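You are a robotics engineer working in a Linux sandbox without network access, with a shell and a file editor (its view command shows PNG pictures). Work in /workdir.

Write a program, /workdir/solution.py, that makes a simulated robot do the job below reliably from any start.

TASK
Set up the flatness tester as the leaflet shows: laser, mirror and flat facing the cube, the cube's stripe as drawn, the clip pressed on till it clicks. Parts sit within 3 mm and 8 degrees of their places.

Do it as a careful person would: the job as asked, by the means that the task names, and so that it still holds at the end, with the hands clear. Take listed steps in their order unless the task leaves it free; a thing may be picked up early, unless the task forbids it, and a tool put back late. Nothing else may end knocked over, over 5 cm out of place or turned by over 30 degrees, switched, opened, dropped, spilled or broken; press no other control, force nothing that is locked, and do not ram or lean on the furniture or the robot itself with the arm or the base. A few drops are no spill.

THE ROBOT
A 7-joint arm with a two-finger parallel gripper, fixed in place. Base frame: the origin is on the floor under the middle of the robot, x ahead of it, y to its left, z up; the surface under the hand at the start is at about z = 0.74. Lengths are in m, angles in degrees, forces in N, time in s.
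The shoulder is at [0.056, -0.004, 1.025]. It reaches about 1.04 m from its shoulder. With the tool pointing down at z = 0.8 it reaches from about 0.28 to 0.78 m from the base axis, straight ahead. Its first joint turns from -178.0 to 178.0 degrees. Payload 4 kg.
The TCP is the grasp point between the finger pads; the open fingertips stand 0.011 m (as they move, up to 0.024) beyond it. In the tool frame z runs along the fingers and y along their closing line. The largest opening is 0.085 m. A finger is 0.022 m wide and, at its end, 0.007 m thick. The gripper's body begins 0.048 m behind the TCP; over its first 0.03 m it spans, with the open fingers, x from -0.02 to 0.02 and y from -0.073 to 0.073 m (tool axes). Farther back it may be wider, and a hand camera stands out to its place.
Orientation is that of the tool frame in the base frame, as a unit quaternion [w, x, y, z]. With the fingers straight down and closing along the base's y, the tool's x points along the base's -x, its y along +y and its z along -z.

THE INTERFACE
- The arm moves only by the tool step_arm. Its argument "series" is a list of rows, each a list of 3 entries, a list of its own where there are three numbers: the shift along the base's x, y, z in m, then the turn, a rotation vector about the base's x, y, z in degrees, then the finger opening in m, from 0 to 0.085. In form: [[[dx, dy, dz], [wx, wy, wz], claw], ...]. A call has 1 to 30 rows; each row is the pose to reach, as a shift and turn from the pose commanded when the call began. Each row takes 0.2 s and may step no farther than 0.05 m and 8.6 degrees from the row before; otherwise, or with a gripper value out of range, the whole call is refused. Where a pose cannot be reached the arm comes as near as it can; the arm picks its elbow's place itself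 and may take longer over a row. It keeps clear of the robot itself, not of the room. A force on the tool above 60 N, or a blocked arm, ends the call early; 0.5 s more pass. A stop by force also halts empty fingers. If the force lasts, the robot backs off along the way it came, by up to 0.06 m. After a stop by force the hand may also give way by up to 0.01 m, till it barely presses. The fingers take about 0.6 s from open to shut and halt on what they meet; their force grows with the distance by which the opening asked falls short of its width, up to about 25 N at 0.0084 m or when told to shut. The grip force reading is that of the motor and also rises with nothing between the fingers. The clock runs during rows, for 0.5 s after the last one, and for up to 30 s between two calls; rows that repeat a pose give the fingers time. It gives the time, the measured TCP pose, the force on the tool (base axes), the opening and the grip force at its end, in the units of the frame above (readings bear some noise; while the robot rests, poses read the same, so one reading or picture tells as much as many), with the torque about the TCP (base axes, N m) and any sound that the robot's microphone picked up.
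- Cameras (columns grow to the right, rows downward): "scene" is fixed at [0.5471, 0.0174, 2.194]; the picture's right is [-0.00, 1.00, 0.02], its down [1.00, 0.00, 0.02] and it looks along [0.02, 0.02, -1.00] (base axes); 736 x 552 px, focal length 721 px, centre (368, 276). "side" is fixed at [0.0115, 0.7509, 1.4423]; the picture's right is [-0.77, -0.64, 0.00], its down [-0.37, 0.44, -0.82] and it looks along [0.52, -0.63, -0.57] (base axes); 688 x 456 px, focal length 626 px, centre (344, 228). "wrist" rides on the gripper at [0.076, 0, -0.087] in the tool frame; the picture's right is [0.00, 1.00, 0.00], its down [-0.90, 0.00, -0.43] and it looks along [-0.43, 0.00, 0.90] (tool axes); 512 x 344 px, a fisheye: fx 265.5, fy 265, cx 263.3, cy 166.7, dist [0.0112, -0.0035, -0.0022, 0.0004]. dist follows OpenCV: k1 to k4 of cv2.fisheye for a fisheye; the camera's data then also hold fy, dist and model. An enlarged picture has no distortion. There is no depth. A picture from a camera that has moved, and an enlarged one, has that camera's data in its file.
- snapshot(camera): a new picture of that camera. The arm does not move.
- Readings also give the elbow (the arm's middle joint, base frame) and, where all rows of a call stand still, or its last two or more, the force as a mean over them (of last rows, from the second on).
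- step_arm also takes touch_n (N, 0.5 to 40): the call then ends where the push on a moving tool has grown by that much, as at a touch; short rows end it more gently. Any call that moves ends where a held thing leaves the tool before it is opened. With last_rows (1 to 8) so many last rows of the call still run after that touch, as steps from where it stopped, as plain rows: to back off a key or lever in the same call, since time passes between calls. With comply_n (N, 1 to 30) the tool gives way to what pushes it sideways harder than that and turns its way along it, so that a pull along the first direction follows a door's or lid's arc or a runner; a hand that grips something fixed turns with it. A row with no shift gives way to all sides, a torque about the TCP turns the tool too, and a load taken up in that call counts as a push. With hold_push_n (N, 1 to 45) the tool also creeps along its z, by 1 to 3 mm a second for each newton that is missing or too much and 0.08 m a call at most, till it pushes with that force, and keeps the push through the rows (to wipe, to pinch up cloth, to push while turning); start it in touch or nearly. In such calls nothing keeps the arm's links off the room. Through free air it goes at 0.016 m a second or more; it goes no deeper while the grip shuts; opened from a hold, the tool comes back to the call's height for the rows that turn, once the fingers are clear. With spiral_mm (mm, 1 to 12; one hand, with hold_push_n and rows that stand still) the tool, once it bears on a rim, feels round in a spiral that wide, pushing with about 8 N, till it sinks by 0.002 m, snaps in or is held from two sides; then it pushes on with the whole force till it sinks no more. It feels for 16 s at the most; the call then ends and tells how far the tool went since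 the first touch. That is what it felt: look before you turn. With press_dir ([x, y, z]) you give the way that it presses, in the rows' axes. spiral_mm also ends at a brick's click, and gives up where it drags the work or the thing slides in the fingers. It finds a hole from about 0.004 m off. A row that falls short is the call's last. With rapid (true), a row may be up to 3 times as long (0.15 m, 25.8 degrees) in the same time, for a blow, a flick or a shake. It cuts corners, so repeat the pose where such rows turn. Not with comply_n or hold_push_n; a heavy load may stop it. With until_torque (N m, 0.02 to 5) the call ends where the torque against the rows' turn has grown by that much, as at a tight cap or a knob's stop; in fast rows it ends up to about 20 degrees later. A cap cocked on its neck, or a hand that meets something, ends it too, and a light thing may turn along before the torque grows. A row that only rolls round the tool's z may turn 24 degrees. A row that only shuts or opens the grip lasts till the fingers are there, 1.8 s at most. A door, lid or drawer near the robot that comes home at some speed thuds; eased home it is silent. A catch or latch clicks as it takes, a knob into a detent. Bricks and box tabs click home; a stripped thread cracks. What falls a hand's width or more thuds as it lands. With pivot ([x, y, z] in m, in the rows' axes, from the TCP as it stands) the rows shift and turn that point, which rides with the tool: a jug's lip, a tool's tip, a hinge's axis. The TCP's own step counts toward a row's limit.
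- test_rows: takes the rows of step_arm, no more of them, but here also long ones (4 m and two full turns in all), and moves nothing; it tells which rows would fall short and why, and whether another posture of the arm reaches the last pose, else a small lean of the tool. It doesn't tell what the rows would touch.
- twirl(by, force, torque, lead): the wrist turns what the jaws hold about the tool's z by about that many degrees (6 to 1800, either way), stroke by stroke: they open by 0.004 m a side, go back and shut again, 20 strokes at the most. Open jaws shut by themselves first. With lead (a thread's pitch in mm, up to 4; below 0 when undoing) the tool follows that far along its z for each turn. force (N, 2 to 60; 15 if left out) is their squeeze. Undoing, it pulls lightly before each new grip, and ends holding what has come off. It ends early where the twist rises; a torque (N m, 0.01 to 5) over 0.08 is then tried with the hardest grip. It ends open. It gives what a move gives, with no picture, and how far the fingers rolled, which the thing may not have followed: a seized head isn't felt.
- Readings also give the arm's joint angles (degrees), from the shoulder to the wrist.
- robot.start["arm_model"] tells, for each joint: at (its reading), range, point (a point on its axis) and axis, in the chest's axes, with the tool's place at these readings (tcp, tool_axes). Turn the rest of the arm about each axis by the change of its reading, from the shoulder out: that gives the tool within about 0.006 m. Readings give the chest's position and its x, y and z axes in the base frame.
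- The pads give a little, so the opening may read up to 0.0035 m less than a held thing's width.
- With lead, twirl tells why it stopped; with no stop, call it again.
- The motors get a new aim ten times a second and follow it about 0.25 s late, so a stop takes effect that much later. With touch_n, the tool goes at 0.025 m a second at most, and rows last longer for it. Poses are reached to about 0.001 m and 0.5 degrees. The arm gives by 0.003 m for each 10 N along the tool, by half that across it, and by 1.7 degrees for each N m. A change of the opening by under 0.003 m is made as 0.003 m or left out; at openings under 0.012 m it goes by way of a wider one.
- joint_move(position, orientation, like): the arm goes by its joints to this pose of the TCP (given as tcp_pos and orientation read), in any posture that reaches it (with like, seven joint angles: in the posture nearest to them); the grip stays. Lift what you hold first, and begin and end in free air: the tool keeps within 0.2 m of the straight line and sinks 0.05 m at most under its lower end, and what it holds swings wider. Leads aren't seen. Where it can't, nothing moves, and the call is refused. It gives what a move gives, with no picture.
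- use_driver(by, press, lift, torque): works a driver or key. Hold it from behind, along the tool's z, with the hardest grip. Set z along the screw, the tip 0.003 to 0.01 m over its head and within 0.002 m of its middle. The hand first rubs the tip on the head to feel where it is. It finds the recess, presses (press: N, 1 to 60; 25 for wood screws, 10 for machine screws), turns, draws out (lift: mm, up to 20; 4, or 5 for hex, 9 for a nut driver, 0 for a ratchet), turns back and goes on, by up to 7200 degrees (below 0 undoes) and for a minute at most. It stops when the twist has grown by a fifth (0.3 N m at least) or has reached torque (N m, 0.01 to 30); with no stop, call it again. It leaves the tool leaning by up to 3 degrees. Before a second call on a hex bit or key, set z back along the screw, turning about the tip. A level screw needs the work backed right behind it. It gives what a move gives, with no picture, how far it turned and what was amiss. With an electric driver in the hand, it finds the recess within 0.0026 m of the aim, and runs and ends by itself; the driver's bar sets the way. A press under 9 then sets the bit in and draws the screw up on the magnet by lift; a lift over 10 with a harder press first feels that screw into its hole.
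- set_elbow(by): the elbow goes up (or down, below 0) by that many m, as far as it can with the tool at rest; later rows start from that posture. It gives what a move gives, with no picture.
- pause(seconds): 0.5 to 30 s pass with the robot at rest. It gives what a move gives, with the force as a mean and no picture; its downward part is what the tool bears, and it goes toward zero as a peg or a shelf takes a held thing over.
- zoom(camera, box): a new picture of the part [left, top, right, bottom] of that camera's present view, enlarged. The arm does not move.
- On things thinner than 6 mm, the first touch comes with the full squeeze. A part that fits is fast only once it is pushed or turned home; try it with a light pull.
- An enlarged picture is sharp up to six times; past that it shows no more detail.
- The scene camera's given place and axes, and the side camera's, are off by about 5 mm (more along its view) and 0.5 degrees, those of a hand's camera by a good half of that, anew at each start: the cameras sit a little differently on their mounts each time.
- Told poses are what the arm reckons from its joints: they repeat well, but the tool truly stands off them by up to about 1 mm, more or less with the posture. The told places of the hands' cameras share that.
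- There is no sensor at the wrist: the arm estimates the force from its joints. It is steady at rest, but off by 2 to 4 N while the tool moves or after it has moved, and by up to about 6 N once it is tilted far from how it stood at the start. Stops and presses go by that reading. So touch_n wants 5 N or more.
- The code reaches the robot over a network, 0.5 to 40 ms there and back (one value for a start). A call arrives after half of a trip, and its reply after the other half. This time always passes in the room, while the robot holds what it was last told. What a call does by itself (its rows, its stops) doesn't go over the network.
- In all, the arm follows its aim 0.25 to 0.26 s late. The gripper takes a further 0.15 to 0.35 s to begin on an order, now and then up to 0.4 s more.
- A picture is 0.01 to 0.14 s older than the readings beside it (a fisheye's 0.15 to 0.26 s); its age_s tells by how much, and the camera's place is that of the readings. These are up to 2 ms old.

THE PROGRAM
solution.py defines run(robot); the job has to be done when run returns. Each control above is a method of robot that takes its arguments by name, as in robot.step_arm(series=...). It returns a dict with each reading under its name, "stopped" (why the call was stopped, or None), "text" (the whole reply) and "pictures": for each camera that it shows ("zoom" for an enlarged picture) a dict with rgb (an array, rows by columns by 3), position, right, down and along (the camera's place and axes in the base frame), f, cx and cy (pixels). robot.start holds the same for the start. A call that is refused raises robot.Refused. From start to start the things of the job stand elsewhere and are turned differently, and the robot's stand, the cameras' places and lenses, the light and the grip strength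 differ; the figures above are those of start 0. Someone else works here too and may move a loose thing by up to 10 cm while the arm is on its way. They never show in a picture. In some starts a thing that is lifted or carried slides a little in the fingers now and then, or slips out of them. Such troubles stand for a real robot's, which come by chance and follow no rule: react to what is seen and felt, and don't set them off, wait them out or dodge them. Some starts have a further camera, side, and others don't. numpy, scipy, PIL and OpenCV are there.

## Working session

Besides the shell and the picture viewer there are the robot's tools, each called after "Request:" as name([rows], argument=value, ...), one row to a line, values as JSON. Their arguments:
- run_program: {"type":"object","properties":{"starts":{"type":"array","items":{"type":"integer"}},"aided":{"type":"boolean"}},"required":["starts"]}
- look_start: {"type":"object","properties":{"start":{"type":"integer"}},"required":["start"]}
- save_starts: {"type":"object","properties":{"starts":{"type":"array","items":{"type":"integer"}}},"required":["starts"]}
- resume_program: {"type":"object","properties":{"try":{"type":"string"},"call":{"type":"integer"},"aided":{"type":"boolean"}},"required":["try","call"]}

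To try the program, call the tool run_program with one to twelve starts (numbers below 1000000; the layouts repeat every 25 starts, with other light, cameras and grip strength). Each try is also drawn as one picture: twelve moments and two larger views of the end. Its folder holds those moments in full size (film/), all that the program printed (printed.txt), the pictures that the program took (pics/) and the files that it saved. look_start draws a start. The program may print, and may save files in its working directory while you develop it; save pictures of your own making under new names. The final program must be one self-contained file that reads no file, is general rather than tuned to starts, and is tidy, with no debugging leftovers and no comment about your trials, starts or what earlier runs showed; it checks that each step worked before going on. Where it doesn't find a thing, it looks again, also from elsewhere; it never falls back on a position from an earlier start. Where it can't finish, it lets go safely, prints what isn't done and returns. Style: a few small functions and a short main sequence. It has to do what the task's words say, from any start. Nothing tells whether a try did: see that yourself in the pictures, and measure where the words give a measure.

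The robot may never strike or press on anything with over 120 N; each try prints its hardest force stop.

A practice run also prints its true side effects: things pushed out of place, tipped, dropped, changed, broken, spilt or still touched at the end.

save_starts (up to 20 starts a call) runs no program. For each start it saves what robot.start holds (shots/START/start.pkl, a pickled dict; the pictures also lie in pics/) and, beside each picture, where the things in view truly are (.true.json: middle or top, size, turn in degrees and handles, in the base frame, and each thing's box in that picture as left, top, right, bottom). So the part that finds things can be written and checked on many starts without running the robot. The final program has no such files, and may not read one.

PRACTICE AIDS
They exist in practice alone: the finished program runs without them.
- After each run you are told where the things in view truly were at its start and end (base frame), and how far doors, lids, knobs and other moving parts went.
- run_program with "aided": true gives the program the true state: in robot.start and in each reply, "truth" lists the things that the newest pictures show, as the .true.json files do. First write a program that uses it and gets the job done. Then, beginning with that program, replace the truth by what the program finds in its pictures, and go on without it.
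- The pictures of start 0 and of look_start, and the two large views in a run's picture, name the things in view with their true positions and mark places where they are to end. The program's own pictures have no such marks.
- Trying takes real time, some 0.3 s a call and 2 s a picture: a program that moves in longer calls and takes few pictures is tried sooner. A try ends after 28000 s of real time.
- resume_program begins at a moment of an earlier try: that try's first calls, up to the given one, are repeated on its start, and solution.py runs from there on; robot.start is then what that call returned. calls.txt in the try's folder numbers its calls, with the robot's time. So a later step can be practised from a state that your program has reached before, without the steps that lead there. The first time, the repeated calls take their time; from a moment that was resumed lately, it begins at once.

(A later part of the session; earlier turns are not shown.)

```bash
cd /workdir; cat src/b_vision.py
```

```text
# ---------------------------------------------------------------- pictures

LYING = np.array([.02, .02, .0007, .2, .2, 20])      # how far a fit may shift (m) and turn (degrees) a pose
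LOOSE = np.array([.005, .005, .005, 6, 6, 6])
SURE, LIKELY = .5, .33                               # the agreement asked of a new find, and of a thing that stayed put
COLOURS = {'gold': (.45, .37, .18), 'green': (.21, .48, .31), 'blue': (.17, .31, .52), 'red': (.5, .26, .24),
           'white': (.32, .345, .335)}


def camera_pose(picture):
    axes = np.array([picture['right'], picture['down'], picture['along']]).T
    return frame(picture['position'], Rotation.from_matrix(axes).as_rotvec(degrees=True))


class View:
    """A picture with the pose of its camera and the (shape, pose) pairs that are always in its way."""

    def __init__(self, picture, pose, blinds=()):
        self.picture, self.pose, self.eye, self.rgb = picture, pose, pose[:3, 3], picture['rgb']
        self.blinds, self.slopes = blinds, None

    def project(self, points):
        lens, seen = self.picture, (points - self.eye) @ self.pose[:3, :3]
        if 'dist' in lens:
            angle = np.arctan2(norm(seen[..., :2], axis=-1, keepdims=True), seen[..., 2:])
            bend = 1 + sum(k * angle ** (2 * i + 2) for i, k in enumerate(lens['dist']))
            flat = unit(seen[..., :2]) * angle * bend
        else:
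            flat = seen[..., :2] / np.maximum(seen[..., 2:], 1e-3)
        return flat * (lens['f'], lens.get('fy', lens['f'])) + (lens['cx'] - .5, lens['cy'] - .5)

    def rays(self, pixels):
        flat = (pixels + .5 - (self.picture['cx'], self.picture['cy'])) / self.picture['f']
        return np.concatenate([flat, np.ones_like(flat[..., :1])], -1) @ self.pose[:3, :3].T

    def shows(self, pixels, border=3):
        return np.all((pixels > border) & (pixels < np.array(self.rgb.shape[1::-1]) - border), -1)

    def pixel_size(self, point):
        return norm(point - self.eye) / self.picture['f']

    def patch(self, centre, half, pixel):
        """An undistorted view aimed at a point, `half` metres to each side, `pixel` metres a pixel."""
        n, pose = 2 * int(half / pixel), self.pose.copy()
        pose[:3, 2] = unit(centre - self.eye)
        pose[:3, 0] = unit(np.cross(pose[:3, 1], pose[:3, 2]))
        pose[:3, 1] = np.cross(pose[:3, 2], pose[:3, 0])
        view = View({'rgb': None, 'f': norm(centre - self.eye) / pixel, 'cx': n / 2, 'cy': n / 2}, pose, self.blinds)
        source = self.project(self.eye + view.rays(np.dstack(np.mgrid[:n, :n][::-1]))).astype(np.float32)
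        smooth = cv2.GaussianBlur(self.rgb, (0, 0), max(.4 * pixel / self.pixel_size(centre), .3))
        view.rgb = cv2.remap(smooth, source, None, cv2.INTER_CUBIC, borderMode=cv2.BORDER_REPLICATE)
        return view

    def gradients(self):
        if self.slopes is None:
            self.slopes = gradients(self.rgb)
        return self.slopes

    def outline(self, shape, pose, others=()):
        """The edge points in the picture: their indices, pixels and normals."""
        seen = shape.visible(pose, self.eye, [*others, *self.blinds])
        pixels = self.project(carry(pose, shape.points[seen]))
        along = self.project(carry(pose, shape.points[seen] + 1e-4 * shape.along[seen])) - pixels
        ok = self.shows(pixels) & (norm(along, axis=1) > .25e-4 / self.pixel_size(pose[:3, 3]))
        return seen[ok], pixels[ok], unit(along[ok])[:, ::-1] * (1, -1)


def gradients(rgb):
    smooth = cv2.GaussianBlur(rgb.astype(np.float32), (0, 0), .8)
    level = 64 * np.sqrt(cv2.blur(smooth.mean(2), (21, 21)) + 6)[..., None]
    return cv2.Scharr(smooth, -1, 1, 0) / level, cv2.Scharr(smooth, -1, 0, 1) / level


def edge_field(gx, gy, faint=.08):
    """Two channels that tell the edges' direction but neither their sign nor, much, their strength."""
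    xx, yy, xy = dot(gx, gx), dot(gy, gy), dot(gx, gy)
    return np.dstack([xx - yy, 2 * xy]) / (xx + yy + faint ** 2)[..., None]


def edge_offsets(view, pixels, normals, reach):
    """How far along each normal the picture's nearest clear edge lies, in pixels; nan where there is none."""
    steps, along = np.arange(-reach, reach + .1, .5), normals[:, ::-1] * (1, -1)
    if not len(pixels):
        return np.zeros(0)
    lines = [(pixels[:, None] + steps[:, None] * normals[:, None] + k * along[:, None]).astype(np.float32)
             for k in (-1.5, 0, 1.5)]
    gx, gy = (sum(cv2.remap(g, line, None, cv2.INTER_LINEAR) for line in lines) / 3 for g in view.gradients())
    across, askew = (norm(gx * d[:, :1, None] + gy * d[:, 1:, None], axis=2) for d in (normals, along))
    before, here, after = across[:, :-2], across[:, 1:-1], across[:, 2:]
    peak = (here > before) & (here >= after) & (here > 2.5 * askew[:, 1:-1]) & (here > .07)
    merit = peak * np.sqrt(np.minimum(here, .4)) / (1 + (2 * steps[1:-1] / reach) ** 2)
    best = np.arange(len(pixels)), merit.argmax(1)
    fine = .25 * (before - after)[best] / np.minimum((before - 2 * here + after)[best], -1e-9)
    return np.where(merit[best] > 0, steps[1:-1][best[1]] + fine, np.nan)


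def borne_out(view, shape, pose, others):
    """The indices of the shape's visible edge points, and whether the picture has an edge at each."""
    seen, pixels, normals = view.outline(shape, pose, others)
    return seen, np.abs(edge_offsets(view, pixels, normals, 3)) < max(.8, .00017 / view.pixel_size(pose[:3, 3]))


def agreement(view, shape, pose, others=()):
    close = borne_out(view, shape, pose, others)[1]
    return close.sum() / (len(close) + 5)


def believed(score, pose, expected, point):
    return score > (LIKELY if norm(carry(pose, point) - carry(expected, point)) < .002 else SURE)


def colour(view, shape, pose, others):
    """The name of the colour of a shape's +x half."""
    seen = shape.visible(pose, view.eye, [*others, *view.blinds])
    seen = seen[(shape.points[seen, 0] > 0) & ~shape.is_mark[seen]]
    pixels = view.project(carry(pose, shape.points[seen] - .002 * (shape.n1[seen] + shape.n2[seen])))
    columns, rows = np.rint(pixels[view.shows(pixels)]).astype(int).T
    rgb = np.median(view.rgb[rows, columns], 0) + 1. if len(rows) else np.ones(3)
    return min(COLOURS, key=lambda name: norm(rgb / rgb.sum() - COLOURS[name]))


def fit(view, shape, start, slack, others, reach):
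    """Moves a pose till the shape's edges lie on the picture's. Gives the pose and its agreement."""
    def moved(x):
        return nudged(start, x[:3] * slack[:3], x[3:] * slack[3:], shape.middle)

    x, pixel = np.zeros(6), view.pixel_size(carry(start, shape.middle))
    for span in np.geomspace(max(reach / pixel, 3), 2.5, 6):
        seen, pixels, normals = view.outline(shape, moved(x), others)
        offsets = edge_offsets(view, pixels, normals, span)
        found = np.isfinite(offsets)
        if found.sum() < 15:
            return start, 0.
        points, normals, offsets = shape.points[seen[found]], normals[found], offsets[found]
        slope = np.array([dot(view.project(carry(moved(x + d), points)) - pixels[found], normals)
                          for d in np.eye(6) * 1e-4]).T / 1e-4
        step = np.zeros(6)
        for _ in range(5):
            weight = 200 / len(points) / (span / 3) ** 2 / (1 + ((offsets - slope @ step) / (span / 5)) ** 2)
            step = np.linalg.solve(slope.T * weight @ slope + np.eye(6), slope.T * weight @ offsets - x)
        x += step
    return moved(x), agreement(view, shape, moved(x), others)


def search(view, shape, guesses, span, others=(), normal=UP, focus=None):
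    """Slides each guessed pose up to `span` over the plane with this normal; gives the best matches.
    `focus` is the centre and radius of the piece of the shape to go by, if not all of it."""
    centre, radius = focus or (np.mean([carry(pose, shape.middle) for pose in guesses], 0), shape.radius)
    pixel = max(radius / (120 if focus else 42), .7 * view.pixel_size(centre))
    patch = view.patch(centre, 1.15 * radius + span + 4 * pixel, pixel)
    field = cv2.GaussianBlur(edge_field(*patch.gradients()), (0, 0), .6)
    margin, matches = int(span / pixel), []
    for pose in guesses:
        _, pixels, normals = patch.outline(shape, pose, others)
        inner = patch.shows(pixels, margin + 1)
        cell, (nx, ny) = np.rint(pixels[inner]).astype(int) - margin, normals[inner].T
        stencil = np.zeros((len(field) - 2 * margin,) * 2 + (2,), np.float32)
        stencil[cell[:, 1], cell[:, 0]] = np.c_[nx * nx - ny * ny, 2 * nx * ny]
        scores = cv2.matchTemplate(field, stencil, cv2.TM_CCORR) / (dot(stencil, stencil).sum() + 20)
        _, score, _, where = cv2.minMaxLoc(scores)
        ray = patch.rays(patch.project(centre) + where - margin)
        matches.append((score, nudged(pose, patch.eye + ray * dot(centre - patch.eye, normal) / dot(ray, normal) - centre)))
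    return sorted(matches, key=lambda match: -match[0])


def measure(view, shape, guesses, span, slack, others=(), **how):
    """The best fit from the guesses' best matches: a pose and its agreement."""
    starts = [start for _, start in search(view, shape, guesses, span, others, **how)[:3]]
    reaches = (.0006, .0012) if 'focus' in how else (shape.radius / 40, shape.radius / 16)
    return max((fit(view, shape, start, slack, others, reach) for start in starts for reach in reaches), key=lambda f: f[1])
```

```bash
cd /workdir; cat src/c_plan.py src/d_motion.py
```

```text
# ---------------------------------------------------------------- the hand and the room it needs

SHOULDER = np.array([.06, 0, 1.025])
UPPER_ARM, FOREARM, HAND_LENGTH = .4208, .3143, .3096
CAMERA = np.array([.076, 0, -.087])
HAND_BODY = [box((-40, 40), (-44, 44), (-190, -76)), box((-45, 45), (-45, 45), (-330, -190)),
             box((60, 92), (-15, 15), (-118, -79)), box((90, 103), (-15, 15), (-118, -88)),
             box((40, 88), (-50, 50), (-170, -118)), box((-61, -37), (-26, 26), (-135, -74))]
FINGERS_DOWN = np.diag([-1., 1, -1, 1])
MARGIN = .005                                        # between an open finger and the part


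def tool_pose(position, heading, pitch=0., roll=0.):
    return frame(position, (0, 0, heading)) @ frame(turn=(0, pitch, 0)) @ frame(turn=(roll, 0, 0)) @ FINGERS_DOWN


def tool_angles(pose):
    """Heading, pitch and roll of a tool pose."""
    return Rotation.from_matrix((pose @ FINGERS_DOWN)[:3, :3]).as_euler('ZYX', degrees=True)


def bearing(point):
    return np.degrees(np.arctan2(point[1] - SHOULDER[1], point[0] - SHOULDER[0]))


def tip_length(width):
    """How far the fingertips stand beyond the TCP at this opening."""
    return np.sqrt(.0575 ** 2 - (width / 2 - .0057) ** 2) - .033


def finger_boxes(width, opening):
    """The room that the fingers take between two openings, and the palm, in the tool frame (mm)."""
    inner, outer, tip = 500 * width, 500 * opening, 1000 * tip_length(width)
    finger = [box((-11, 11), (inner, outer + 8), (tip - 12, tip)), box((-11, 11), (inner, outer + 13), (tip - 38, tip - 10)),
              box((-20, 20), (inner, outer + 33), (-78, 1000 * tip_length(opening) - 35))]
    return [b for link in finger for b in mirrored(link, 1)] + [box((-20, 20), (-66, 66), (-95, -48))]


def hand_points(width, opening):
    """Points all over the hand's surface, closest together at the fingertips."""
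    points = []
    for corners in finger_boxes(width, opening) + HAND_BODY:
        low, high = corners.min(0), corners.max(0)
        step = 4.5 if high[2] > 0 else 9 if high[2] > -40 else 15
        grid = box(*(np.linspace(a, b, int(np.ceil((b - a) / step)) + 1) for a, b in zip(low, high)))
        points.append(grid[((grid == low) | (grid == high)).any(1)])
    return np.vstack(points) / 1000


def posture(tools):
    """For tool poses, with the elbow up: the wrist's distance from the shoulder, its bend and its roll."""
    x, z = tools[..., :3, 0], tools[..., :3, 2]
    arm = tools[..., :3, 3] - HAND_LENGTH * z - SHOULDER
    reach, ahead = norm(arm, axis=-1), unit(arm)
    slant = np.arccos(np.clip((reach ** 2 + FOREARM ** 2 - UPPER_ARM ** 2) / (2 * reach * FOREARM), -1, 1))[..., None]
    forearm = np.cos(slant) * ahead - np.sin(slant) * unit(UP - ahead[..., 2:] * ahead)
    bend = np.degrees(np.arccos(np.clip(dot(forearm, z), -1, 1)))
    return reach, bend, np.degrees(np.arctan2(dot(np.cross(x, forearm), z), dot(x, forearm)))


def strain(tools):
    """How awkward tool poses are for the arm; infinite where it can't take them."""
    reach, bend, roll = posture(tools)
    cost = (np.maximum(reach - .70, 0) / .015 + np.maximum(abs(roll) - 140, 0) / 15
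            + np.maximum(35 - bend, 0) / 10 + np.maximum(bend - 105, 0) / 5)
    return np.where((reach < .729) & (reach > .27) & (bend > 15) & (bend < 114) & (abs(roll) < 168), cost, np.inf)


def effort(tools):
    """How awkward tool poses are to grip or let go in, and to rise from."""
    lean = np.degrees(np.arccos(np.clip(-tools[:, 2, 2], -1, 1)))
    usable = (lean < 58) & (abs(tools[:, 2, 1]) < .6)
    costs = np.full(len(tools), np.inf)
    costs[usable] = (lean[usable] / 28) ** 2 + strain(tools[usable]) + strain(raised(tools[usable], .04)) / 2
    return costs


class Ground:
    """A map of how high things stand on the bench."""
    ORIGIN, CELL, SIZE = np.array([.1, -.8]), .002, (550, 850)

    def __init__(self, heights):
        self.heights, self.widened = heights, {}

    @classmethod
    def cells(cls, points):
        return np.clip(np.rint((points[..., :2] - cls.ORIGIN) / cls.CELL).astype(int), 0, np.array(cls.SIZE) - 1)

    @classmethod
    def cover(cls, points):
        mask = np.zeros(cls.SIZE, np.uint8)
        return cv2.fillConvexPoly(mask, cv2.convexHull(cls.cells(points)[:, ::-1].astype(np.int32)), 1) > 0

    @classmethod
    def disc(cls, radius):
        return cv2.getStructuringElement(cv2.MORPH_ELLIPSE, (2 * round(radius / cls.CELL) + 1,) * 2)

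    def overlap(self, points, margin):
        """How far sets of points must rise to be above all that stands within `margin` of them."""
        if margin not in self.widened:
            self.widened[margin] = cv2.dilate(self.heights, self.disc(margin))
        cells = self.cells(points)
        return (self.widened[margin][cells[..., 0], cells[..., 1]] - points[..., 2]).max(-1)


# ---------------------------------------------------------------- grasps

def grasps_across(part, axis):
    """Tool poses, in the part's frame, that close along one of its axes, and a cost for each."""
    shape, closing = part.shape, np.eye(3)[axis]
    width, sides = (shape.high - shape.low)[axis], []
    for face in (shape.low[axis] + .0003, shape.high[axis] - .0003):
        grid = box(*([face] if k == axis else np.arange(shape.low[k] + .0007, shape.high[k], .0015) for k in range(3)))
        sides.append(grid[shape.contains(grid)] - shape.middle)
    tips = box(np.arange(-36, 37, 4), [0], np.arange(-16, 20, 2)) / 1000
    poses, costs = [], []
    for angle in range(0, 360, 5):
        tool = frame(shape.middle, closing * angle) @ np.r_[np.c_[np.roll(np.eye(3), axis - 1, 0), np.zeros(3)], [[0, 0, 0, 1]]]
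        faces = [side @ tool[:3, :3] for side in sides]
        under = [(abs(f[:, 0] - tips[:, :1]) < .0105) & (f[:, 2] < tips[:, 2:] - .001) & (f[:, 2] > tips[:, 2:] - .037)
                 for f in faces]
        area = 2.25 * np.minimum(under[0].sum(1), under[1].sum(1))
        off_centre = abs(under[0] @ faces[0][:, 0]) / np.maximum(under[0].sum(1), 1)
        behind = tips[:, 2] - carry(inv(tool), shape.corners)[:, 2].min()
        for k in np.flatnonzero((area > 15) & (behind < .045)):
            grasp = tool @ frame(tips[k] - UP * tip_length(width))
            poses += [grasp, grasp @ np.diag([-1., -1, 1, 1])]
            costs += [150 / area[k] + off_centre[k] / .015 + abs(tips[k, 0]) / .03 + part.grip_cost[axis]] * 2
    return poses, costs


class Grasps:
    """All the ways to grip a part."""

    def __init__(self, part):
        found = [grasps_across(part, axis) for axis in range(3)]
        self.poses, self.costs = np.array(sum((f[0] for f in found), [])), np.array(sum((f[1] for f in found), []))
        self.axes = np.repeat(range(3), [len(f[0]) for f in found])
        self.widths = part.shape.high - part.shape.low
        self.points = [hand_points(width, min(width + 2 * MARGIN, .085)) for width in self.widths]

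    def room_cost(self, k, pose, ground):
        return crowding(ground, carry(pose @ self.poses[k], self.points[self.axes[k]]))

    def best(self, poses, ground, tool, beat):
        """The cheapest grasp that suits these poses of the part, coming from this tool pose: its cost and index."""
        turning = .3 * (1 - self.poses[:, :3, 0] @ (inv(poses[0]) @ tool)[:3, 0])
        costs, best = self.costs + turning + sum(effort(pose @ self.poses) for pose in poses), (beat, None)
        for k in np.argsort(costs):
            cost = costs[k]
            if cost >= best[0]:
                break
            for pose in poses:
                cost += self.room_cost(k, pose, ground) if cost < best[0] else 0
            best = min(best, (cost, k), key=lambda choice: choice[0])
        return best

    def shun(self, k):
        """Makes a grasp that failed, and those much like it, dearer."""
        self.costs += 1.5 * (dot(self.poses[:, :3, :3], self.poses[k, :3, :3]).sum(1) > 2.9)


def crowding(ground, points):
    """How tight the room is for the hand; infinite where it would touch something."""
    if ground.overlap(points, .002) > -.002:
        return np.inf
    return .7 * (ground.overlap(points, .006) > -.004) + .5 * (ground.overlap(points[points[:, 2] > TABLE + .05], .016) > -.012)


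# ---------------------------------------------------------------- the arm

class Arm:
    """The robot's moves and pictures, in terms of poses."""

    def __init__(self, robot):
        self.robot, self.opening, self.clicked = robot, .085, False
        self.read(robot.start)
        self.lens = robot.start['pictures']['wrist']
        self.mount = inv(self.pose) @ camera_pose(self.lens)

    def read(self, reply):
        self.reply = reply
        self.clicked |= bool(re.search('heard.*(snap|click)', reply['text']))
        w, x, y, z = reply['orientation']
        self.pose = self.aim = frame(reply['tcp_pos'], Rotation.from_quat([x, y, z, w]).as_rotvec(degrees=True))
        return reply

    def follow(self, poses, **options):
        """One call through these poses; gives why it was stopped, if it was."""
        rows = [[*(v.tolist() for v in gap(self.aim, pose)), self.opening] for pose in poses]
        stopped = self.read(self.robot.step_arm(series=rows, **options))['stopped']
        shift, turn = gap(self.pose, poses[-1])
        if not stopped and norm(self.reply['force']) > 8:
            self.aim = poses[-1]
        elif not stopped and norm(shift) < .003 and norm(turn) < 1.5:
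            self.aim = nudged(self.pose, .7 * shift, .7 * turn)     # the arm rests a little off its aim
        return stopped

    def slide(self, goal, step=.02, **options):
        """A short straight move."""
        shift, turn = gap(self.aim, goal)
        n = int(min(max(norm(shift) / step, norm(turn) / 6) + 1, 29))
        return self.follow([nudged(self.aim, shift * k / n, turn * k / n) for k in range(1, n + 1)] + [goal], **options)

    def grip(self, opening):
        self.opening = float(np.clip(opening, 0, .085))
        self.follow([self.aim] * 2)
        return self.reply['grip_width']

    def leg(self, start, goal, roll):
        """Rows from one pose to another that turn the way the wrist, now at `roll`, can go."""
        a, b = tool_angles(start), tool_angles(goal)
        expected = posture(goal)[2] - roll + bearing(goal[:3, 3]) - bearing(start[:3, 3])
        turn = np.r_[expected + wrap(b[0] - a[0] - expected), b[1:] - a[1:]]
        shift = goal[:3, 3] - start[:3, 3]
        n = int(max(norm(shift) / .042, norm(turn) / 7.5)) + 1
        return [tool_pose(start[:3, 3] + shift * k / n, *(a + turn * k / n)) for k in range(1, n + 1)]

    def route(self, goal, ground, points, radius):
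        """Up, across and down, turning no farther out than `radius`; gives a cost and the rows."""
        def drawn_in(pose):
            out = (pose[:3, 3] - SHOULDER) * (1, 1, 0)
            return nudged(pose, -unit(out) * max(norm(out) - radius, 0))

        def rows(stops):
            rolls = [self.reply['joint angles'][6]] * 3 + [posture(stop)[2] for stop in stops[3:]]
            return [row for a, b, roll in zip(stops, stops[1:], rolls) if norm(a - b) > 1e-4 for row in self.leg(a, b, roll)]

        def stops(height):
            across = [raised(pose, height - pose[2, 3]) for pose in (self.pose, drawn_in(self.pose), drawn_in(goal), goal)]
            return [self.pose, *across, goal]

        level = np.array(rows(stops(TABLE)) + [goal])
        swept = carry(level, points)
        height = max(level[:, 2, 3] + np.maximum(ground.overlap(swept, .016), TABLE + .035 - swept[..., 2].min(1))) + .012
        path = rows(stops(max(height, min(self.pose[2, 3], goal[2, 3])))) or [goal]
        reach, bend, _ = posture(np.array(path))
        return height + .002 * len(path) + (reach.max() > .732) + (bend.max() > 116) + .1 * (bend.min() < 12), path

    def travel(self, goal, ground, points):
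        """Goes to a pose, keeping these points of the hand and its load clear of the ground."""
        path = min((self.route(goal, ground, points, radius) for radius in (1, .64, .56, .48)), key=lambda r: r[0])[1]
        while path:
            leg, path = path[:29], path[29:]
            stopped = self.follow(leg + leg[-1:] * (not path))
            shift, turn = gap(self.pose, leg[-1])
            if stopped or norm(shift) > .004 or norm(turn) > 2.5:
                raise Trouble(stopped or 'the arm fell short')

    def elbow_up(self, goal):
        """Goes by the joints to a pose in free air, in the posture that the planning takes for granted."""
        x, y, z, w = Rotation.from_matrix(goal[:3, :3]).as_quat()
        like = [bearing(goal[:3, 3]), 10, 0, 90, 0, 50, float(posture(goal)[2])]
        self.read(self.robot.joint_move(position=goal[:3, 3].tolist(), orientation=[w, x, y, z], like=like))

    def fingers(self):
        width = self.reply['grip_width']
        return Shape(finger_boxes(width, width), step=50), self.pose

    def view(self, picture):
        return View(picture, self.pose @ self.mount, [self.fingers()])

    def snapshot(self):
        return self.view(self.robot.snapshot(camera='wrist')['pictures']['wrist'])

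    def zoom(self, points):
        """An enlarged picture of the hand camera that takes in these points."""
        pixels = View(self.lens, self.pose @ self.mount).project(points)
        size = np.array(self.lens['rgb'].shape[1::-1])
        half = np.clip(np.ptp(pixels, axis=0).max() / 2 + 3, 43, 150)
        middle = np.clip((pixels.min(0) + pixels.max(0)) / 2, half, size - half)
        return self.view(self.robot.zoom(camera='wrist', box=np.r_[middle - half, middle + half].tolist())['pictures']['zoom'])
```

```bash
cd /workdir; cat src/e_bench.py src/f_survey.py
```

```text
# ---------------------------------------------------------------- the bench

class Bench:
    """What is known of the things on the bench."""

    def __init__(self):
        self.board, self.block = Part('board', BOARD), Part('slotted block', BLOCK, sides=(UP,))
        self.parts = leaflet_steps(self.board)
        self.clutter = np.full(Ground.SIZE, TABLE + .07, np.float32)

    def things(self, *but):
        return [(p.shape, p.pose) for p in (self.board, self.block, *self.parts) if p.pose is not None and p not in but]

    def heights(self, *but):
        solids = [carry(pose, solid) for shape, pose in self.things(*but) for solid in shape.solids]
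        if self.board.pose is not None:
            solids += [carry(self.board.pose, ring(pin + UP * 24, 3, n=6) / 1000) for pin in PINS]
        heights = np.full(Ground.SIZE, TABLE, np.float32)
        for solid in solids:
            np.maximum(heights, solid[:, 2].max(), out=heights, where=Ground.cover(solid))
        return heights

    def ground(self, *but):
        return Ground(np.maximum(self.heights(*but), self.clutter))

    def map_clutter(self, edges):
        """Takes the edges that the known things don't account for, filled in, as the rest of what stands here."""
        known = cv2.dilate(self.heights(), Ground.disc(.014))
        for operation, radius in ((cv2.MORPH_CLOSE, .035), (cv2.MORPH_OPEN, .004)):
            edges = np.where((known > TABLE + .001) & (edges < known + .025), np.float32(TABLE), edges)
            edges = cv2.morphologyEx(edges, operation, Ground.disc(radius))
        self.clutter = edges

    def floor(self, x, y):
        """The point of the table or the board that lies at x, y."""
        on_board = BOARD.contains(carry(inv(self.board.pose), np.array([[x, y, TABLE + .008]])))[0]
        return np.array([x, y, self.board.pose[2, 3] + BOARD.high[2] if on_board else TABLE])

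    def free_spots(self, part, near):
        """Poses on an open piece of the table, in easy reach, where a part can be gripped afresh."""
        room = ndimage.distance_transform_edt(self.ground(part).heights < TABLE + .005) * Ground.CELL
        places = np.dstack(np.mgrid[:room.shape[0], :room.shape[1]]) * Ground.CELL + Ground.ORIGIN
        merit = np.minimum(room, .09) - abs(norm(places, axis=2) - .5) / 5 - norm(places - near[:2], axis=2) / 30
        merit[(places[..., 0] < .36) | (abs(places[..., 1]) > .5)] = -1
        x, y = places[np.unravel_index(merit.argmax(), room.shape)]
        return [part.shape.resting(up, yaw, (x, y, TABLE)) for up in part.sides for yaw in range(0, 360, 20)]

    def shift(self, part, pose):
        """Gives a part a new pose; what is fitted to it goes along."""
        for rider in self.parts:
            if rider.fitted and rider.host is part:
                self.shift(rider, pose @ inv(part.pose) @ rider.pose)
        part.pose = pose


def station(radius, azimuth, pitch):
    """A tool pose from which the camera looks down on the bench."""
    pose = tool_pose((0, 0, 0), 180 + azimuth, pitch)
    return nudged(pose, carry(spin(azimuth), np.array([radius, 0, TABLE + .4])) - carry(pose, CAMERA))


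STATIONS = [station(radius, azimuth, pitch) for radius, pitch, azimuths in (
    (.44, 20, (35, 5, -25)), (.56, 25, (-35, -10, 15, 42)), (.66, 35, (52, 25, 0, -22, -42)),
    (.77, 40, (-42, -24, -6, 12, 30, 48))) for azimuth in azimuths]


def viewpoint(point, distance, like, ground, hand):
    """A tool pose, turned much like the given one, that has the point in clear sight beyond the fingers."""
    tools = np.array([tool_pose(point, heading, pitch) @ frame((-.012, 0, -distance))
                      for heading in range(0, 360, 10) for pitch in range(-40, 61, 10)])
    sights = unit(point - carry(tools, CAMERA[None])[:, 0])
    slant = np.degrees(np.arccos(-sights[:, 2]))
    turn = np.degrees(Rotation.from_matrix(tools[:, :3, :3] @ like[:3, :3].T).magnitude())
    cost = strain(tools) + turn / 30 + (np.maximum(abs(slant - 30) - 10, 0) / 12) ** 2
    lines = point - sights[:, None] * np.linspace(.06, .2, 8)[:, None]
    cost += 5 * (ground.overlap(lines, .016) > 0) + 50 * (ground.overlap(carry(tools, hand), .016) > -.015)
    if cost.min() > 50 and distance < .3:
        return viewpoint(point, distance + .04, like, ground, hand)
    return tools[cost.argmin()]


def camera_error(sightings):
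    """From (camera pose, board pose) pairs: the turn and shift of the camera that make them agree, and the board's pose."""
    first = sightings[0][1]

    def unpack(x):
        return frame(x[:3] / 1000, x[3:6]), spin(x[6], x[7], x[8], TABLE + x[9] / 1000)

    def misfit(x):
        fix, board = unpack(x)
        off = [carry(camera @ fix @ inv(camera) @ seen, BOARD.corners) - carry(board, BOARD.corners) for camera, seen in sightings]
        return np.r_[1000 * np.ravel(off), x[:3] / 4, x[3:6], x[9]]

    start = np.r_[np.zeros(6), np.degrees(np.arctan2(first[1, 0], first[0, 0])), first[:2, 3], 0]
    return unpack(least_squares(misfit, start, loss='soft_l1').x)


# ---------------------------------------------------------------- the survey

SEARCH_ORDER = (BLOCK, FACED_PLATE, CLEAR_PLATE, SEAT, LASER, CRADLE, CUBE, CLIP, HOLDER)    # hardest to mistake first


class Overhead:
    """A view's sharp edges as if seen straight down from its eye, to be laid on the map at any height."""
    PIXEL, SIZE = .0015, 760

    def __init__(self, view):
        self.eye, n = view.eye, self.SIZE
        level = View({'rgb': None, 'f': (self.eye[2] - TABLE) / self.PIXEL, 'cx': n / 2, 'cy': n / 2},
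                     frame(self.eye, unit(np.array([1., 1, 0])) * 180))
        source = view.project(self.eye + level.rays(np.dstack(np.mgrid[:n, :n][::-1]))).astype(np.float32)
        free = np.pad(np.ones(np.array(view.rgb.shape[:2]) - 2, np.uint8), 1)
        for shape, at in view.blinds:
            for solid in shape.solids:
                cv2.fillConvexPoly(free, cv2.convexHull(view.project(carry(at, solid)).astype(np.int32)), 0)
        valid = cv2.remap(cv2.erode(free, np.ones((7, 7))), source, None, cv2.INTER_NEAREST).astype(np.float32)
        slopes = np.dstack(gradients(cv2.remap(view.rgb, source, None, cv2.INTER_LINEAR)))
        sharp = np.maximum(norm(slopes, axis=2) - .9 * norm(cv2.GaussianBlur(slopes, (0, 0), 2.5), axis=2), 0)
        edges = cv2.GaussianBlur(unit(slopes) * (valid * sharp / np.hypot(sharp, .08))[..., None], (0, 0), .6)
        self.layer = np.dstack([edges, dot(edges, edges), valid])

    def placing(self, z):
        """The affine map from the map's cells to the layer's pixels, for things at this height."""
        pixel = self.PIXEL * (self.eye[2] - z) / (self.eye[2] - TABLE)
        return np.c_[np.eye(2) * Ground.CELL / pixel, ((Ground.ORIGIN - self.eye[:2]) / pixel + self.SIZE / 2 - .5)[::-1]]


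def edge_points(views):
    """Points on the edges of things: where the views agree best when laid over each other at a height."""
    overheads, points = [Overhead(view) for view in views], []
    for z in TABLE + np.arange(-.003, .28, .003):
        total = np.zeros(Ground.SIZE + (8,), np.float32)
        for overhead in overheads:
            total += cv2.warpAffine(overhead.layer, overhead.placing(z), Ground.SIZE[::-1], flags=cv2.INTER_LINEAR | cv2.WARP_INVERSE_MAP)
        count = total[..., 7]
        shared = np.einsum('ijk,ijk->ij', total[..., :6], total[..., :6]) - total[..., 6]
        score = cv2.GaussianBlur(shared / (count * (count - 1) + 2), (0, 0), .7) * (count > 2.5)
        cells = np.argwhere(score > .2)
        points.append(np.c_[Ground.ORIGIN + cells * Ground.CELL, np.full(len(cells), z), score[tuple(cells.T)]])
    points = np.vstack(points)
    wins, seen = np.zeros((2, len(points)))
    for overhead in overheads:
        pixels = (points[:, :2] - overhead.eye[:2]) * (overhead.eye[2] - TABLE) / (overhead.eye[2] - points[:, 2:3])
        pixels = tuple(np.clip(pixels / Overhead.PIXEL + Overhead.SIZE / 2, 0, Overhead.SIZE - 1).astype(int).T)
        best = np.zeros((Overhead.SIZE,) * 2, np.float32)
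        np.maximum.at(best, pixels, points[:, 3])
        valid = overhead.layer[pixels][:, 7]
        wins, seen = wins + valid * (points[:, 3] > .88 * cv2.dilate(best, np.ones((3, 3)))[pixels]), seen + valid
    return points[wins >= .42 * seen, :3]


def edge_heights(views):
    """A map of how high the edges of things lie, without stray specks."""
    points = edge_points(views)
    voxels = (*Ground.cells(points).T, np.rint((points[:, 2] - TABLE) / .003).astype(int) + 1)
    filled = np.zeros(Ground.SIZE + (voxels[2].max() + 1,), bool)
    filled[voxels] = True
    line = ndimage.label(filled, np.ones((3, 3, 3)))[0][voxels]
    points, heights = points[np.bincount(line)[line] >= 16], np.full(Ground.SIZE, TABLE, np.float32)
    np.maximum.at(heights, tuple(Ground.cells(points).T), points[:, 2])
    return heights


def best_views(views, point, radius):
    """The views that show the surroundings of a point, the sharpest and fullest first."""
    around, rated = point + ring((0, 0, 0), radius, n=12), []
    for view in views:
        shown = view.shows(view.project(around))
        for shape, at in view.blinds:
            shown &= ~shape.hides(carry(inv(at), around), carry(inv(at), view.eye))
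        rated += [(norm(point - view.eye) / shown.mean() ** 2, view)] if shown.mean() > .5 else []
    return [view for _, view in sorted(rated, key=lambda r: r[0])]


def support(views, part, pose, others):
    """How well the best few views agree with a part's lying about so, and the pose fitted to them."""
    shape = part.shape
    best = best_views(views, carry(pose, shape.middle), shape.radius)[:4]
    if not best:
        return 0., pose
    pose = fit(best[0], shape, pose, LYING, others, shape.radius / 12)[0]
    score = sum(fit(view, shape, pose, LYING / 20, others, 0)[1] for view in best) / (len(best) + .3)
    coloured = part.colour in [colour(best[0], shape, pose @ spin(turn), others) for turn in (0, 180)]
    return score + .25 * coloured, pose


def ranked(views, part, poses, others):
    return [pose for _, pose in sorted((support(views, part, pose, others) for pose in poses), key=lambda found: -found[0])]


def hunt(views, shape, rests, places, span):
    """Tries resting poses within `span` of each place; gives the best matches, two at a spot at the most."""
    matches, distinct = [], []
    for place in places:
        for view in best_views(views, place + UP * shape.middle[2], shape.radius + span / 2)[:1]:
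            matches += search(view, shape, [frame(place) @ rest for rest in rests], span)[:6]
    for _, pose in sorted(matches, key=lambda match: -match[0]):
        if sum(norm(carry(pose, shape.middle) - carry(p, shape.middle)) < .02 for p in distinct) < 2:
            distinct.append(pose)
    return distinct


def candidates(views, part, bench):
    """Poses in which a lost part may lie, the likeliest first."""
    def vacant(pose):
        middle = carry(pose, shape.middle)
        return (ground.overlap(middle[None], 0) < .065
                and all(norm(carry(at, other.middle) - middle) > .012 for other, at in others))

    shape, others, ground = part.shape, bench.things(), bench.ground()
    places = np.array([bench.floor(x, y) for x in np.arange(.3, .95, .08) for y in np.arange(-.52, .7, .08)])
    rounds = [(part.sides[:1], places), (part.sides, places)]
    if part.last_seen is not None:
        rounds.insert(0, (part.sides, places[norm((places - part.last_seen)[:, :2], axis=1) < .17]))
    if shape in (FACED_PLATE, CLEAR_PLATE) and bench.block.pose is not None:
        yield from ranked(views, part, filter(vacant, bench.block.pose @ np.array(SLOTS)), others)[:1]
    for sides, spots in rounds:
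        found = []
        for up in sides:
            rests = [shape.resting(up, yaw) for yaw in range(0, 180 if abs(up[2]) and 180 in part.turns else 360, 10)]
            found += [pose for pose in hunt(views, shape, rests, spots, .045) if vacant(pose)][:20]
        yield from ranked(views, part, found, others)[:4]
```

```bash
cd /workdir; cat src/g_task.py; cat my/dbg.py
```

```text
# ---------------------------------------------------------------- the job

HOVER = .028                                         # above the rim, where a part is lined up with its place
FIRM = 40                                            # the hardest push on the clip, in newtons


class Job:
    def __init__(self, robot):
        self.arm, self.bench = Arm(robot), Bench()
        self.held, self.in_hand, self.grasp_sets, self.clip_home = None, None, {}, False

    def hand(self):
        width = self.arm.reply['grip_width']
        return hand_points(*sorted((width, self.arm.opening or width)))

    def go(self, goal):
        load = [carry(self.in_hand, self.held.shape.points[::3])] if self.held else []
        self.arm.travel(goal, self.bench.ground(), np.vstack([self.hand(), *load]))

    # ------------------------------------------------------------ finding things

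    def frame_up(self, shape, pose, margin):
        corners = carry(pose, shape.corners)
        return self.arm.zoom(np.vstack([corners + step for step in box(*[(-margin, margin)] * 3)]))

    def look(self, part, like=None, distance=.075, margin=.006):
        like = self.arm.pose if like is None else like
        self.go(viewpoint(part.centre(), distance, like, self.bench.ground(), self.hand()))
        return self.frame_up(part.shape, part.pose, margin)

    def locate(self, part, view, turns=range(-8, 9, 4), span=.008):
        """Measures a part that lies about where it is thought to; tells whether it is there."""
        shape, others = part.shape, self.bench.things(part)
        guesses = [nudged(part.pose, turn=UP * turn, about=shape.middle) for turn in turns]
        pose, score = measure(view, shape, guesses, span, LYING, others)
        if score < .8:
            leaning, better = measure(view, shape, [pose, *guesses], span, 2 * LOOSE, others)
            pose, score = (leaning, better) if better > max(score + .15, SURE) else (pose, score)
        there = believed(score, pose, part.pose, shape.middle)
        if there:
            part.pose = pose
        return there

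    def find_marks(self, part, view):
        """Turns a cube's or plate's pose so that its stripe or disc is where the pictures show it."""
        shape, others, first = part.shape, self.bench.things(part), self.arm.pose
        twins = shape.twins(part.pose)
        hits, tries = np.zeros((2, len(twins)))
        for turn in (180, 90, 270, None):
            for k, twin in enumerate(twins):
                seen, close = borne_out(view, shape, fit(view, shape, twin, LYING / 10, others, 0)[0], others)
                hits[k], tries[k] = hits[k] + close[shape.is_mark[seen]].sum(), tries[k] + shape.is_mark[seen].sum()
            merit = (hits + 3) / (tries + 10) + [.08 * twin[2, 2] for twin in twins]
            if merit.max() > .6 or turn is None:
                break
            view = self.look(part, spin(turn) @ first)
        part.pose = twins[merit.argmax()]

    def identify(self, part):
        """Tells whether it is this part that lies at its pose, and if so, measures which way round."""
        across = np.degrees(np.arctan2(part.pose[1, 1], part.pose[0, 1]))
        heading = bearing(part.centre()) + 180 + wrap(2 * (across - bearing(part.centre()))) / 2
        view = self.look(part, tool_pose((0, 0, 0), heading), margin=.012)
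        if not self.locate(part, view, range(0, 360, 6), .014) or agreement(view, part.shape, part.pose, self.bench.things(part)) < SURE:
            return False
        ways = [part.pose @ spin(turn) for turn in (0, 180)]
        ways = [way for way in ways if part.colour in (None, colour(view, part.shape, way, self.bench.things(part)))]
        if ways:
            part.pose = ways[0]
            if part.shape in (CUBE, FACED_PLATE, CLEAR_PLATE):
                self.find_marks(part, view)
        return bool(ways)

    def find(self, part, views):
        for part.pose in candidates(views, part, self.bench):
            if self.identify(part):
                return
        part.pose = None
        raise Trouble(f'the {part.name} was not found')

    def find_board(self, views):
        """Finds the board, and from several looks at it, how the camera really sits on the hand."""
        board, sightings = self.bench.board, []
        found = hunt(views, BOARD, [spin(yaw) for yaw in range(0, 360, 5)], box((.45, .7), (-.25, 0, .25), [TABLE]), .14)
        self.bench.shift(board, ranked(views, board, found[:6], ())[0])
        guesses = [board.pose @ spin(turn + way) for turn in (-1.5, 0, 1.5) for way in (0, 180)]
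        for heading, pitch, distance in ((90, 20, .24), (90, 0, .12), (180, 30, .2), (180, 0, .12), (270, 0, .12), (270, 20, .24)):
            view = self.look(board, tool_pose((0, 0, 0), bearing(board.centre()) + heading, pitch), distance)
            pose, score = measure(view, BOARD, guesses, .015, 2 * LOOSE, self.bench.things(board))
            sightings += [(view.pose, pose)] * bool(score > SURE)
        if len(sightings) < 3:
            raise Trouble('the board was not found')
        fix, pose = camera_error(sightings)
        self.bench.shift(board, pose)
        self.arm.mount = self.arm.mount @ fix
        return [View(view.picture, view.pose @ fix, view.blinds) for view in views]

    def survey(self, aside):
        """Looks the whole bench over, from `aside` degrees off the usual stations, and finds every part."""
        bench, views = self.bench, []
        self.arm.elbow_up(STATIONS[0])
        for pose in STATIONS:
            self.go(spin(aside) @ pose)
            views.append(self.arm.snapshot())
        views = self.find_board(views)
        edges = edge_heights(views)
        bench.map_clutter(edges)
        if self.held:
            self.put_down()
        things = sorted((bench.block, *bench.parts), key=lambda part: SEARCH_ORDER.index(part.shape))
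        for part in things:
            if part.pose is not None and not self.locate(part, self.look(part)):
                part.lose()
        for part in things:
            if part.pose is None:
                bench.map_clutter(edges)
                self.find(part, views)
        bench.map_clutter(edges)
        for part in bench.parts:
            part.fitted = (part.host is bench.board or part.host.fitted) and part.check_place()

    # ------------------------------------------------------------ moving things

    def grasps(self, part):
        if part.shape not in self.grasp_sets:
            self.grasp_sets[part.shape] = Grasps(part)
        return self.grasp_sets[part.shape]

    def plan(self, part):
        """The grasp to use, the pose to take the part to, and whether that is its place or only a free spot."""
        grasps, ground = self.grasps(part), self.bench.ground(part)

        def direct(start, beat):
            choice = (beat, None, None)
            for goal in part.goals():
                cost, k = grasps.best([start, goal], ground, self.arm.pose, choice[0])
                choice = choice if k is None else (cost, k, goal)
            return choice

        best = (*direct(part.pose, np.inf), True)
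        if best[0] > 8:
            for spot in self.bench.free_spots(part, part.centre()):
                rest = direct(spot, 14)[0] + 6 - 3 * spot[2, 2]
                cost, k = grasps.best([part.pose, spot], ground, self.arm.pose, best[0] - rest)
                best = best if k is None else (cost + rest, k, spot, False)
        if best[1] is None:
            raise Trouble(f'there is no room to grip the {part.name}')
        return best[1:]

    def pick(self, part, k):
        arm, grasps = self.arm, self.grasps(part)
        width, tool = grasps.widths[grasps.axes[k]], part.pose @ grasps.poses[k]
        opening = arm.opening = min(width + 2 * MARGIN, .085)
        lowest = carry(tool, grasps.points[grasps.axes[k]])[:, 2].min()
        self.go(raised(tool, carry(part.pose, part.shape.corners)[:, 2].max() + .008 - lowest))
        if not self.locate(part, self.frame_up(part.shape, part.pose, .006)):
            raise Trouble(f'the {part.name} is not where it was')
        tool = part.pose @ grasps.poses[k]
        arm.slide(raised(tool, arm.pose[2, 3] - tool[2, 3]))
        if arm.slide(tool, step=.005, touch_n=10):
            raise Trouble(f'the fingers met something at the {part.name}')
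        in_hand = inv(arm.pose) @ part.pose
        if not -.0045 < arm.grip(0) - width < .002:
            arm.grip(opening)
            raise Trouble(f'the fingers missed the {part.name}')
        part.lose()
        self.held, self.in_hand = part, in_hand
        if arm.slide(raised(arm.aim, .02), step=.011):
            raise Trouble(f'the {part.name} did not come up')

    def measure_held(self, view):
        """Measures how the part sits in the fingers; tells whether that worked."""
        shape, tool = self.held.shape, self.arm.pose
        for turns, span in ((range(-8, 9, 4), .006), (range(-45, 46, 5), .016)):
            guesses = [nudged(tool @ self.in_hand, turn=tool[:3, 1] * turn, about=shape.middle) for turn in turns]
            pose, score = measure(view, shape, guesses, span, LOOSE, normal=tool[:3, 0])
            if score > SURE:
                break
        seen = believed(score, pose, tool @ self.in_hand, shape.middle)
        if seen:
            self.in_hand = inv(tool) @ pose
        return seen

    def line_up(self, goal):
        """Holds the part over its place, measures both, and gives the place anew."""
        part, host = self.held, self.held.host
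        on_host = inv(host.pose) @ goal
        self.go(raised(goal, part.depth + HOVER) @ inv(self.in_hand))
        around = carry(goal, box((-.03, .03), (-.03, .03), [0]))
        view = self.arm.zoom(np.vstack([carry(self.arm.pose @ self.in_hand, 1.2 * part.shape.corners), around]))
        if not self.measure_held(view):
            raise Trouble(f'the {part.name} is not in the hand as it was')
        others = [*self.bench.things(host), (part.shape, self.arm.pose @ self.in_hand)]
        if host.shape is BOARD:
            slack = np.r_[.003, .003, .0005, .03, .03, .3]
            pose, score = measure(view, BOARD_CLOSE, [host.pose], .006, slack, others, focus=(goal[:3, 3], .045))
            score = min(score, 1.5 * agreement(view, BOARD, pose, others))
        else:
            pose, score = measure(view, host.shape, [host.pose], .006, LYING / 3, others)
        if not believed(score, pose, host.pose, on_host[:3, 3]):
            raise Trouble(f'the {host.name} is not where it was')
        self.bench.shift(host, levelled(pose, about=on_host[:3, 3]))
        return host.pose @ on_host

    def insert(self, goal):
        arm, part = self.arm, self.held
        for _ in range(3):
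            goal = self.line_up(goal)
            tool = goal @ inv(self.in_hand)
            if np.isinf(strain(tool)) or self.bench.ground().overlap(carry(tool, self.hand()), 0) > .001:
                raise Trouble(f'the {part.name} has slid too far in the fingers')
            if arm.slide(raised(tool, part.depth + .004)):
                raise Trouble(f'the {part.name} did not get to its place')
            arm.slide(raised(tool, -.0005), step=.002, touch_n=8)
            if arm.pose[2, 3] - tool[2, 3] < (.008 if part.shape is CLIP else .003):
                return self.release(goal)
            arm.slide(raised(arm.pose, part.depth), step=.008)
        raise Trouble(f'the {part.name} will not go in')

    def set_down(self, spot):
        self.go(raised(spot, .025) @ inv(self.in_hand))
        self.measure_held(self.frame_up(self.held.shape, self.arm.pose @ self.in_hand, .01))
        self.go(raised(spot, .02) @ inv(self.in_hand))
        self.arm.slide(raised(spot, -.0005) @ inv(self.in_hand), step=.003, touch_n=8)
        self.release(spot)

    def put_down(self):
        """Lays what is held on a free spot, in whichever way suits the grip."""
        spots, ground = np.array(self.bench.free_spots(self.held, self.arm.pose[:3, 3])), self.bench.ground()
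        self.measure_held(self.frame_up(self.held.shape, self.arm.pose @ self.in_hand, .01))
        tools = spots @ inv(self.in_hand)
        costs = effort(tools) + [crowding(ground, points) for points in carry(tools, self.hand())]
        upright = tool_pose(spots[0][:3, 3], 180) @ self.in_hand
        anyhow = raised(upright, TABLE - carry(upright, self.held.shape.corners)[:, 2].min())
        self.set_down(spots[costs.argmin()] if np.isfinite(costs.min()) else anyhow)

    def release(self, pose):
        self.held.pose, self.held = pose, None
        self.arm.grip(self.arm.reply['grip_width'] + 2 * MARGIN + .001)
        self.arm.slide(raised(self.arm.aim, .024), step=.013)

    def install(self, part):
        """Takes a part to its place, by way of a free spot if need be, and sees that it sits there."""
        for _ in range(5):
            k, target, final = self.plan(part)
            try:
                self.pick(part, k)
                (self.insert if final else self.set_down)(target)
            except Trouble:
                self.grasps(part).shun(k)
                raise
            if not self.locate(part, self.look(part)):
                raise Trouble(f'the {part.name} did not stay where it was put')
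            if part.check_place():
                return
        raise Trouble(f'the {part.name} is not in its place')

    def press(self, clip):
        """Pushes the clip down with the shut fingertips till it clicks."""
        arm, ground = self.arm, self.bench.ground()
        arm.grip(0)
        top = carry(clip.pose, UP * clip.shape.high[2])
        tools = np.array([tool_pose(top, heading, pitch) @ frame((.01 * np.sign(pitch), 0, -tip_length(0)))
                          for heading in range(0, 360, 15) for pitch in range(-40, 41, 10)])
        room = [crowding(ground, points) for points in carry(raised(tools, .006), self.hand())]
        costs = 2 * effort(tools) + room + .3 * (1 - tools[:, :3, 0] @ arm.pose[:3, 0])
        if np.isinf(costs.min()):
            raise Trouble('there is no room to press the clip')
        tool = tools[costs.argmin()]
        self.go(raised(tool, .012))
        arm.slide(raised(tool, -.003), step=.002, touch_n=6)
        for _ in range(14):
            if arm.clicked or norm(arm.reply['force']) > FIRM:
                break
            arm.slide(raised(arm.aim, -.003))
        arm.slide(raised(tool, .03), step=.01)
        arm.grip(.085)
        if not (self.locate(clip, self.look(clip)) and clip.check_place() and arm.clicked):
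            raise Trouble('the clip has not clicked home')

    # ------------------------------------------------------------ the whole of it

    def assemble(self):
        for part in self.bench.parts:
            if not part.fitted:
                self.arm.clicked &= part.shape is not CLIP
                self.install(part)
            if part.shape is CLIP and not self.arm.clicked:
                self.press(part)
        for part in self.bench.parts:
            if not (self.locate(part, self.look(part)) and part.check_place()):
                part.fitted = False
                raise Trouble(f'the {part.name} has left its place')

    def withdraw(self):
        """Notes a part that has slipped out of the fingers, and takes the hand up and away."""
        if self.held and self.arm.grip(0) < .003:
            self.held.last_seen, self.held = self.arm.pose[:3, 3], None
        if not self.held and self.arm.opening == 0:
            self.arm.opening = .085
        self.arm.slide(raised(self.arm.pose, .06), step=.015)
        self.arm.opening = 0 if self.held else .085
        self.go(STATIONS[0])

    def undone(self):
        return [f'{part.name} in its place' for part in self.bench.parts if not part.fitted] + ['clip clicked'] * (not self.arm.clicked)


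def run(robot):
    job = Job(robot)
    for attempt in range(14):
        try:
            if attempt:
                job.withdraw()
            job.survey(aside=(0, 5, -5)[attempt % 3])
            job.assemble()
            break
        except (Trouble, robot.Refused) as trouble:
            print(f'Looking again: {trouble}')
    try:
        if job.held:
            job.put_down()
        job.withdraw()
    except (Trouble, robot.Refused) as trouble:
        print(f'Could not draw back: {trouble}')
    print('Not done: ' + ', '.join(job.undone()) if job.undone() else 'The flatness tester is set up.')


# ======== dev logging
import time as _t, pickle as _pk, sys as _sys
np.set_printoptions(precision=2, suppress=True, linewidth=200)
_T0 = _t.time(); _N = [0]; _LOG = []
_print = print
_OUT = open('log.txt', 'w')
def _p(*a): _print('[%4d]' % (_t.time() - _T0), *a, flush=True, file=_OUT)
def _ps(P): return '%s %s' % (np.round(P[:3, 3] * 1000, 1), np.round(Rotation.from_matrix(P[:3, :3]).as_euler('ZYX', degrees=True), 1))
_follow = Arm.follow
def follow(self, poses, **o):
    r = _follow(self, poses, **o); s, t = gap(poses[-1], self.pose); R = self.reply
    extra = [l for l in R['text'].split('\n') if l.split(':')[0] not in ('mean force', "joints allow a turn about the tool's z of", 'clock','tcp_pos','orientation','force','wrist_torque','grip_width','finger_force','joint angles','elbow','chest position','chest axes')]
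    _p('   mv%d' % len(poses), np.round(self.pose[:3, 3] * 1000, 1), np.round(tool_angles(self.pose)).astype(int), 'e', np.round(s * 1000, 1), '%.1f' % norm(t), 'F', R['force'], 'w%.1f' % (R['grip_width'] * 1000), 'J', np.round(R['joint angles']).astype(int), 't%d' % R['clock'], o or '', [l[:110] for l in extra] or '')
    return r
Arm.follow = follow
_NAMES = {id(v): k for k, v in list(globals().items()) if isinstance(v, Shape)}
def _draw(view, shape, pose, others, name):
    im = cv2.resize(np.ascontiguousarray(view.rgb[..., ::-1]), None, fx=1.5, fy=1.5, interpolation=cv2.INTER_CUBIC)
    im = np.clip(255 * (im / 255.) ** .7, 0, 255).astype(np.uint8)
    seen, px, n = view.outline(shape, pose, others)
    ok = np.abs(edge_offsets(view, px, n, 3)) < max(.8, .00017 / view.pixel_size(pose[:3, 3]))
    for p, o in zip(px, ok): cv2.circle(im, tuple(np.rint(((p + .5) * 1.5 - .5) * 16).astype(int)), 14, (0, 255, 0) if o else (0, 0, 255), -1, cv2.LINE_AA, 4)
    cv2.imwrite(name, im)
def _note(caller, view, shape, start, pose, score, others):
    _N[0] += 1; nm = _NAMES.get(id(shape), '?')
    d = carry(pose, shape.middle) - carry(start, shape.middle)
    _p(' fit#%d' % _N[0], caller, nm, 'score %.2f' % score, _ps(pose), 'moved', np.round(d * 1000, 1), np.round(gap(start, pose)[1], 1))
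    _draw(view, shape, pose, others, 'f%03d_%s_%s.jpg' % (_N[0], caller, nm))
    _LOG.append(dict(n=_N[0], caller=caller, name=nm, pic=view.picture, cam=view.pose, start=start, pose=pose, score=score, others=[(_NAMES.get(id(s)), p) for s, p in others], blinds=[(s.solids, p) for s, p in view.blinds]))
_measure = measure
def measure(view, shape, guesses, span, slack, others=(), **k):
    pose, score = _measure(view, shape, guesses, span, slack, others, **k)
    _note(_sys._getframe(1).f_code.co_name, view, shape, guesses[len(guesses) // 2], pose, score, others)
    return pose, score
def _trace(cls, *names):
    for name in names:
        def make(f, name):
            def g(self, *a, **k):
                _p(name.upper(), *[x.name for x in a if isinstance(x, Part)])
                return f(self, *a, **k)
            return g
        setattr(cls, name, make(getattr(cls, name), name))
_trace(Job, *[n for n in ('pick', 'insert', 'set_down', 'put_down', 'release', 'install', 'find_board', 'press', 'survey', 'withdraw', 'find', 'identify', 'find_marks') if hasattr(Job, n)])
_plan = Job.plan
def plan(self, part):
    r = _plan(self, part); g = self.grasps(part); k = r[0]; gr = self.bench.ground(part)
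    _p(' plan', part.name, 'axis', g.axes[k], 'costs %.1f' % g.costs[k], [('%.1f' % effort(P @ g.poses[k:k + 1])[0], g.room_cost(k, P, gr), np.round(tool_angles(P @ g.poses[k])).tolist()) for P in (part.pose, r[1])], 'tcp', np.round(g.poses[k][:3, 3] * 1000, 1), _ps(r[1]), r[2:])
    return r
Job.plan = plan
def print(*a): _p('PRINT', *a); _print(*a)
_find_marks = Job.find_marks
def find_marks(self, part, view):
    r = _find_marks(self, part, view); _p(' marks ->', _ps(part.pose)); return r
Job.find_marks = find_marks
_eh = edge_heights; _S = [0]; _JOB = []
def edge_heights(views):
    E = _eh(views); _S[0] += 1; b = _JOB[0].bench
    _pk.dump(dict(views=[dict(pic=v.picture, cam=v.pose, tool=v.blinds[0][1], fingers=v.blinds[0][0].solids) for v in views], edges=E,
                  parts={p.name: (p.pose, p.last_seen, p.fitted) for p in (b.board, b.block, *b.parts)}), open('survey%d.pkl' % _S[0], 'wb'))
    return E
_init = Job.__init__
def init(self, robot): _JOB.append(self); _init(self, robot)
Job.__init__ = init
_run = run
def run(robot):
    try: _run(robot)
    finally:
        _pk.dump(_LOG, open('fits.pkl', 'wb'))
        if _JOB: b = _JOB[0].bench; _pk.dump({p.name: (p.pose, p.last_seen, p.fitted) for p in (b.board, b.block, *b.parts)}, open('end.pkl', 'wb'))
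```

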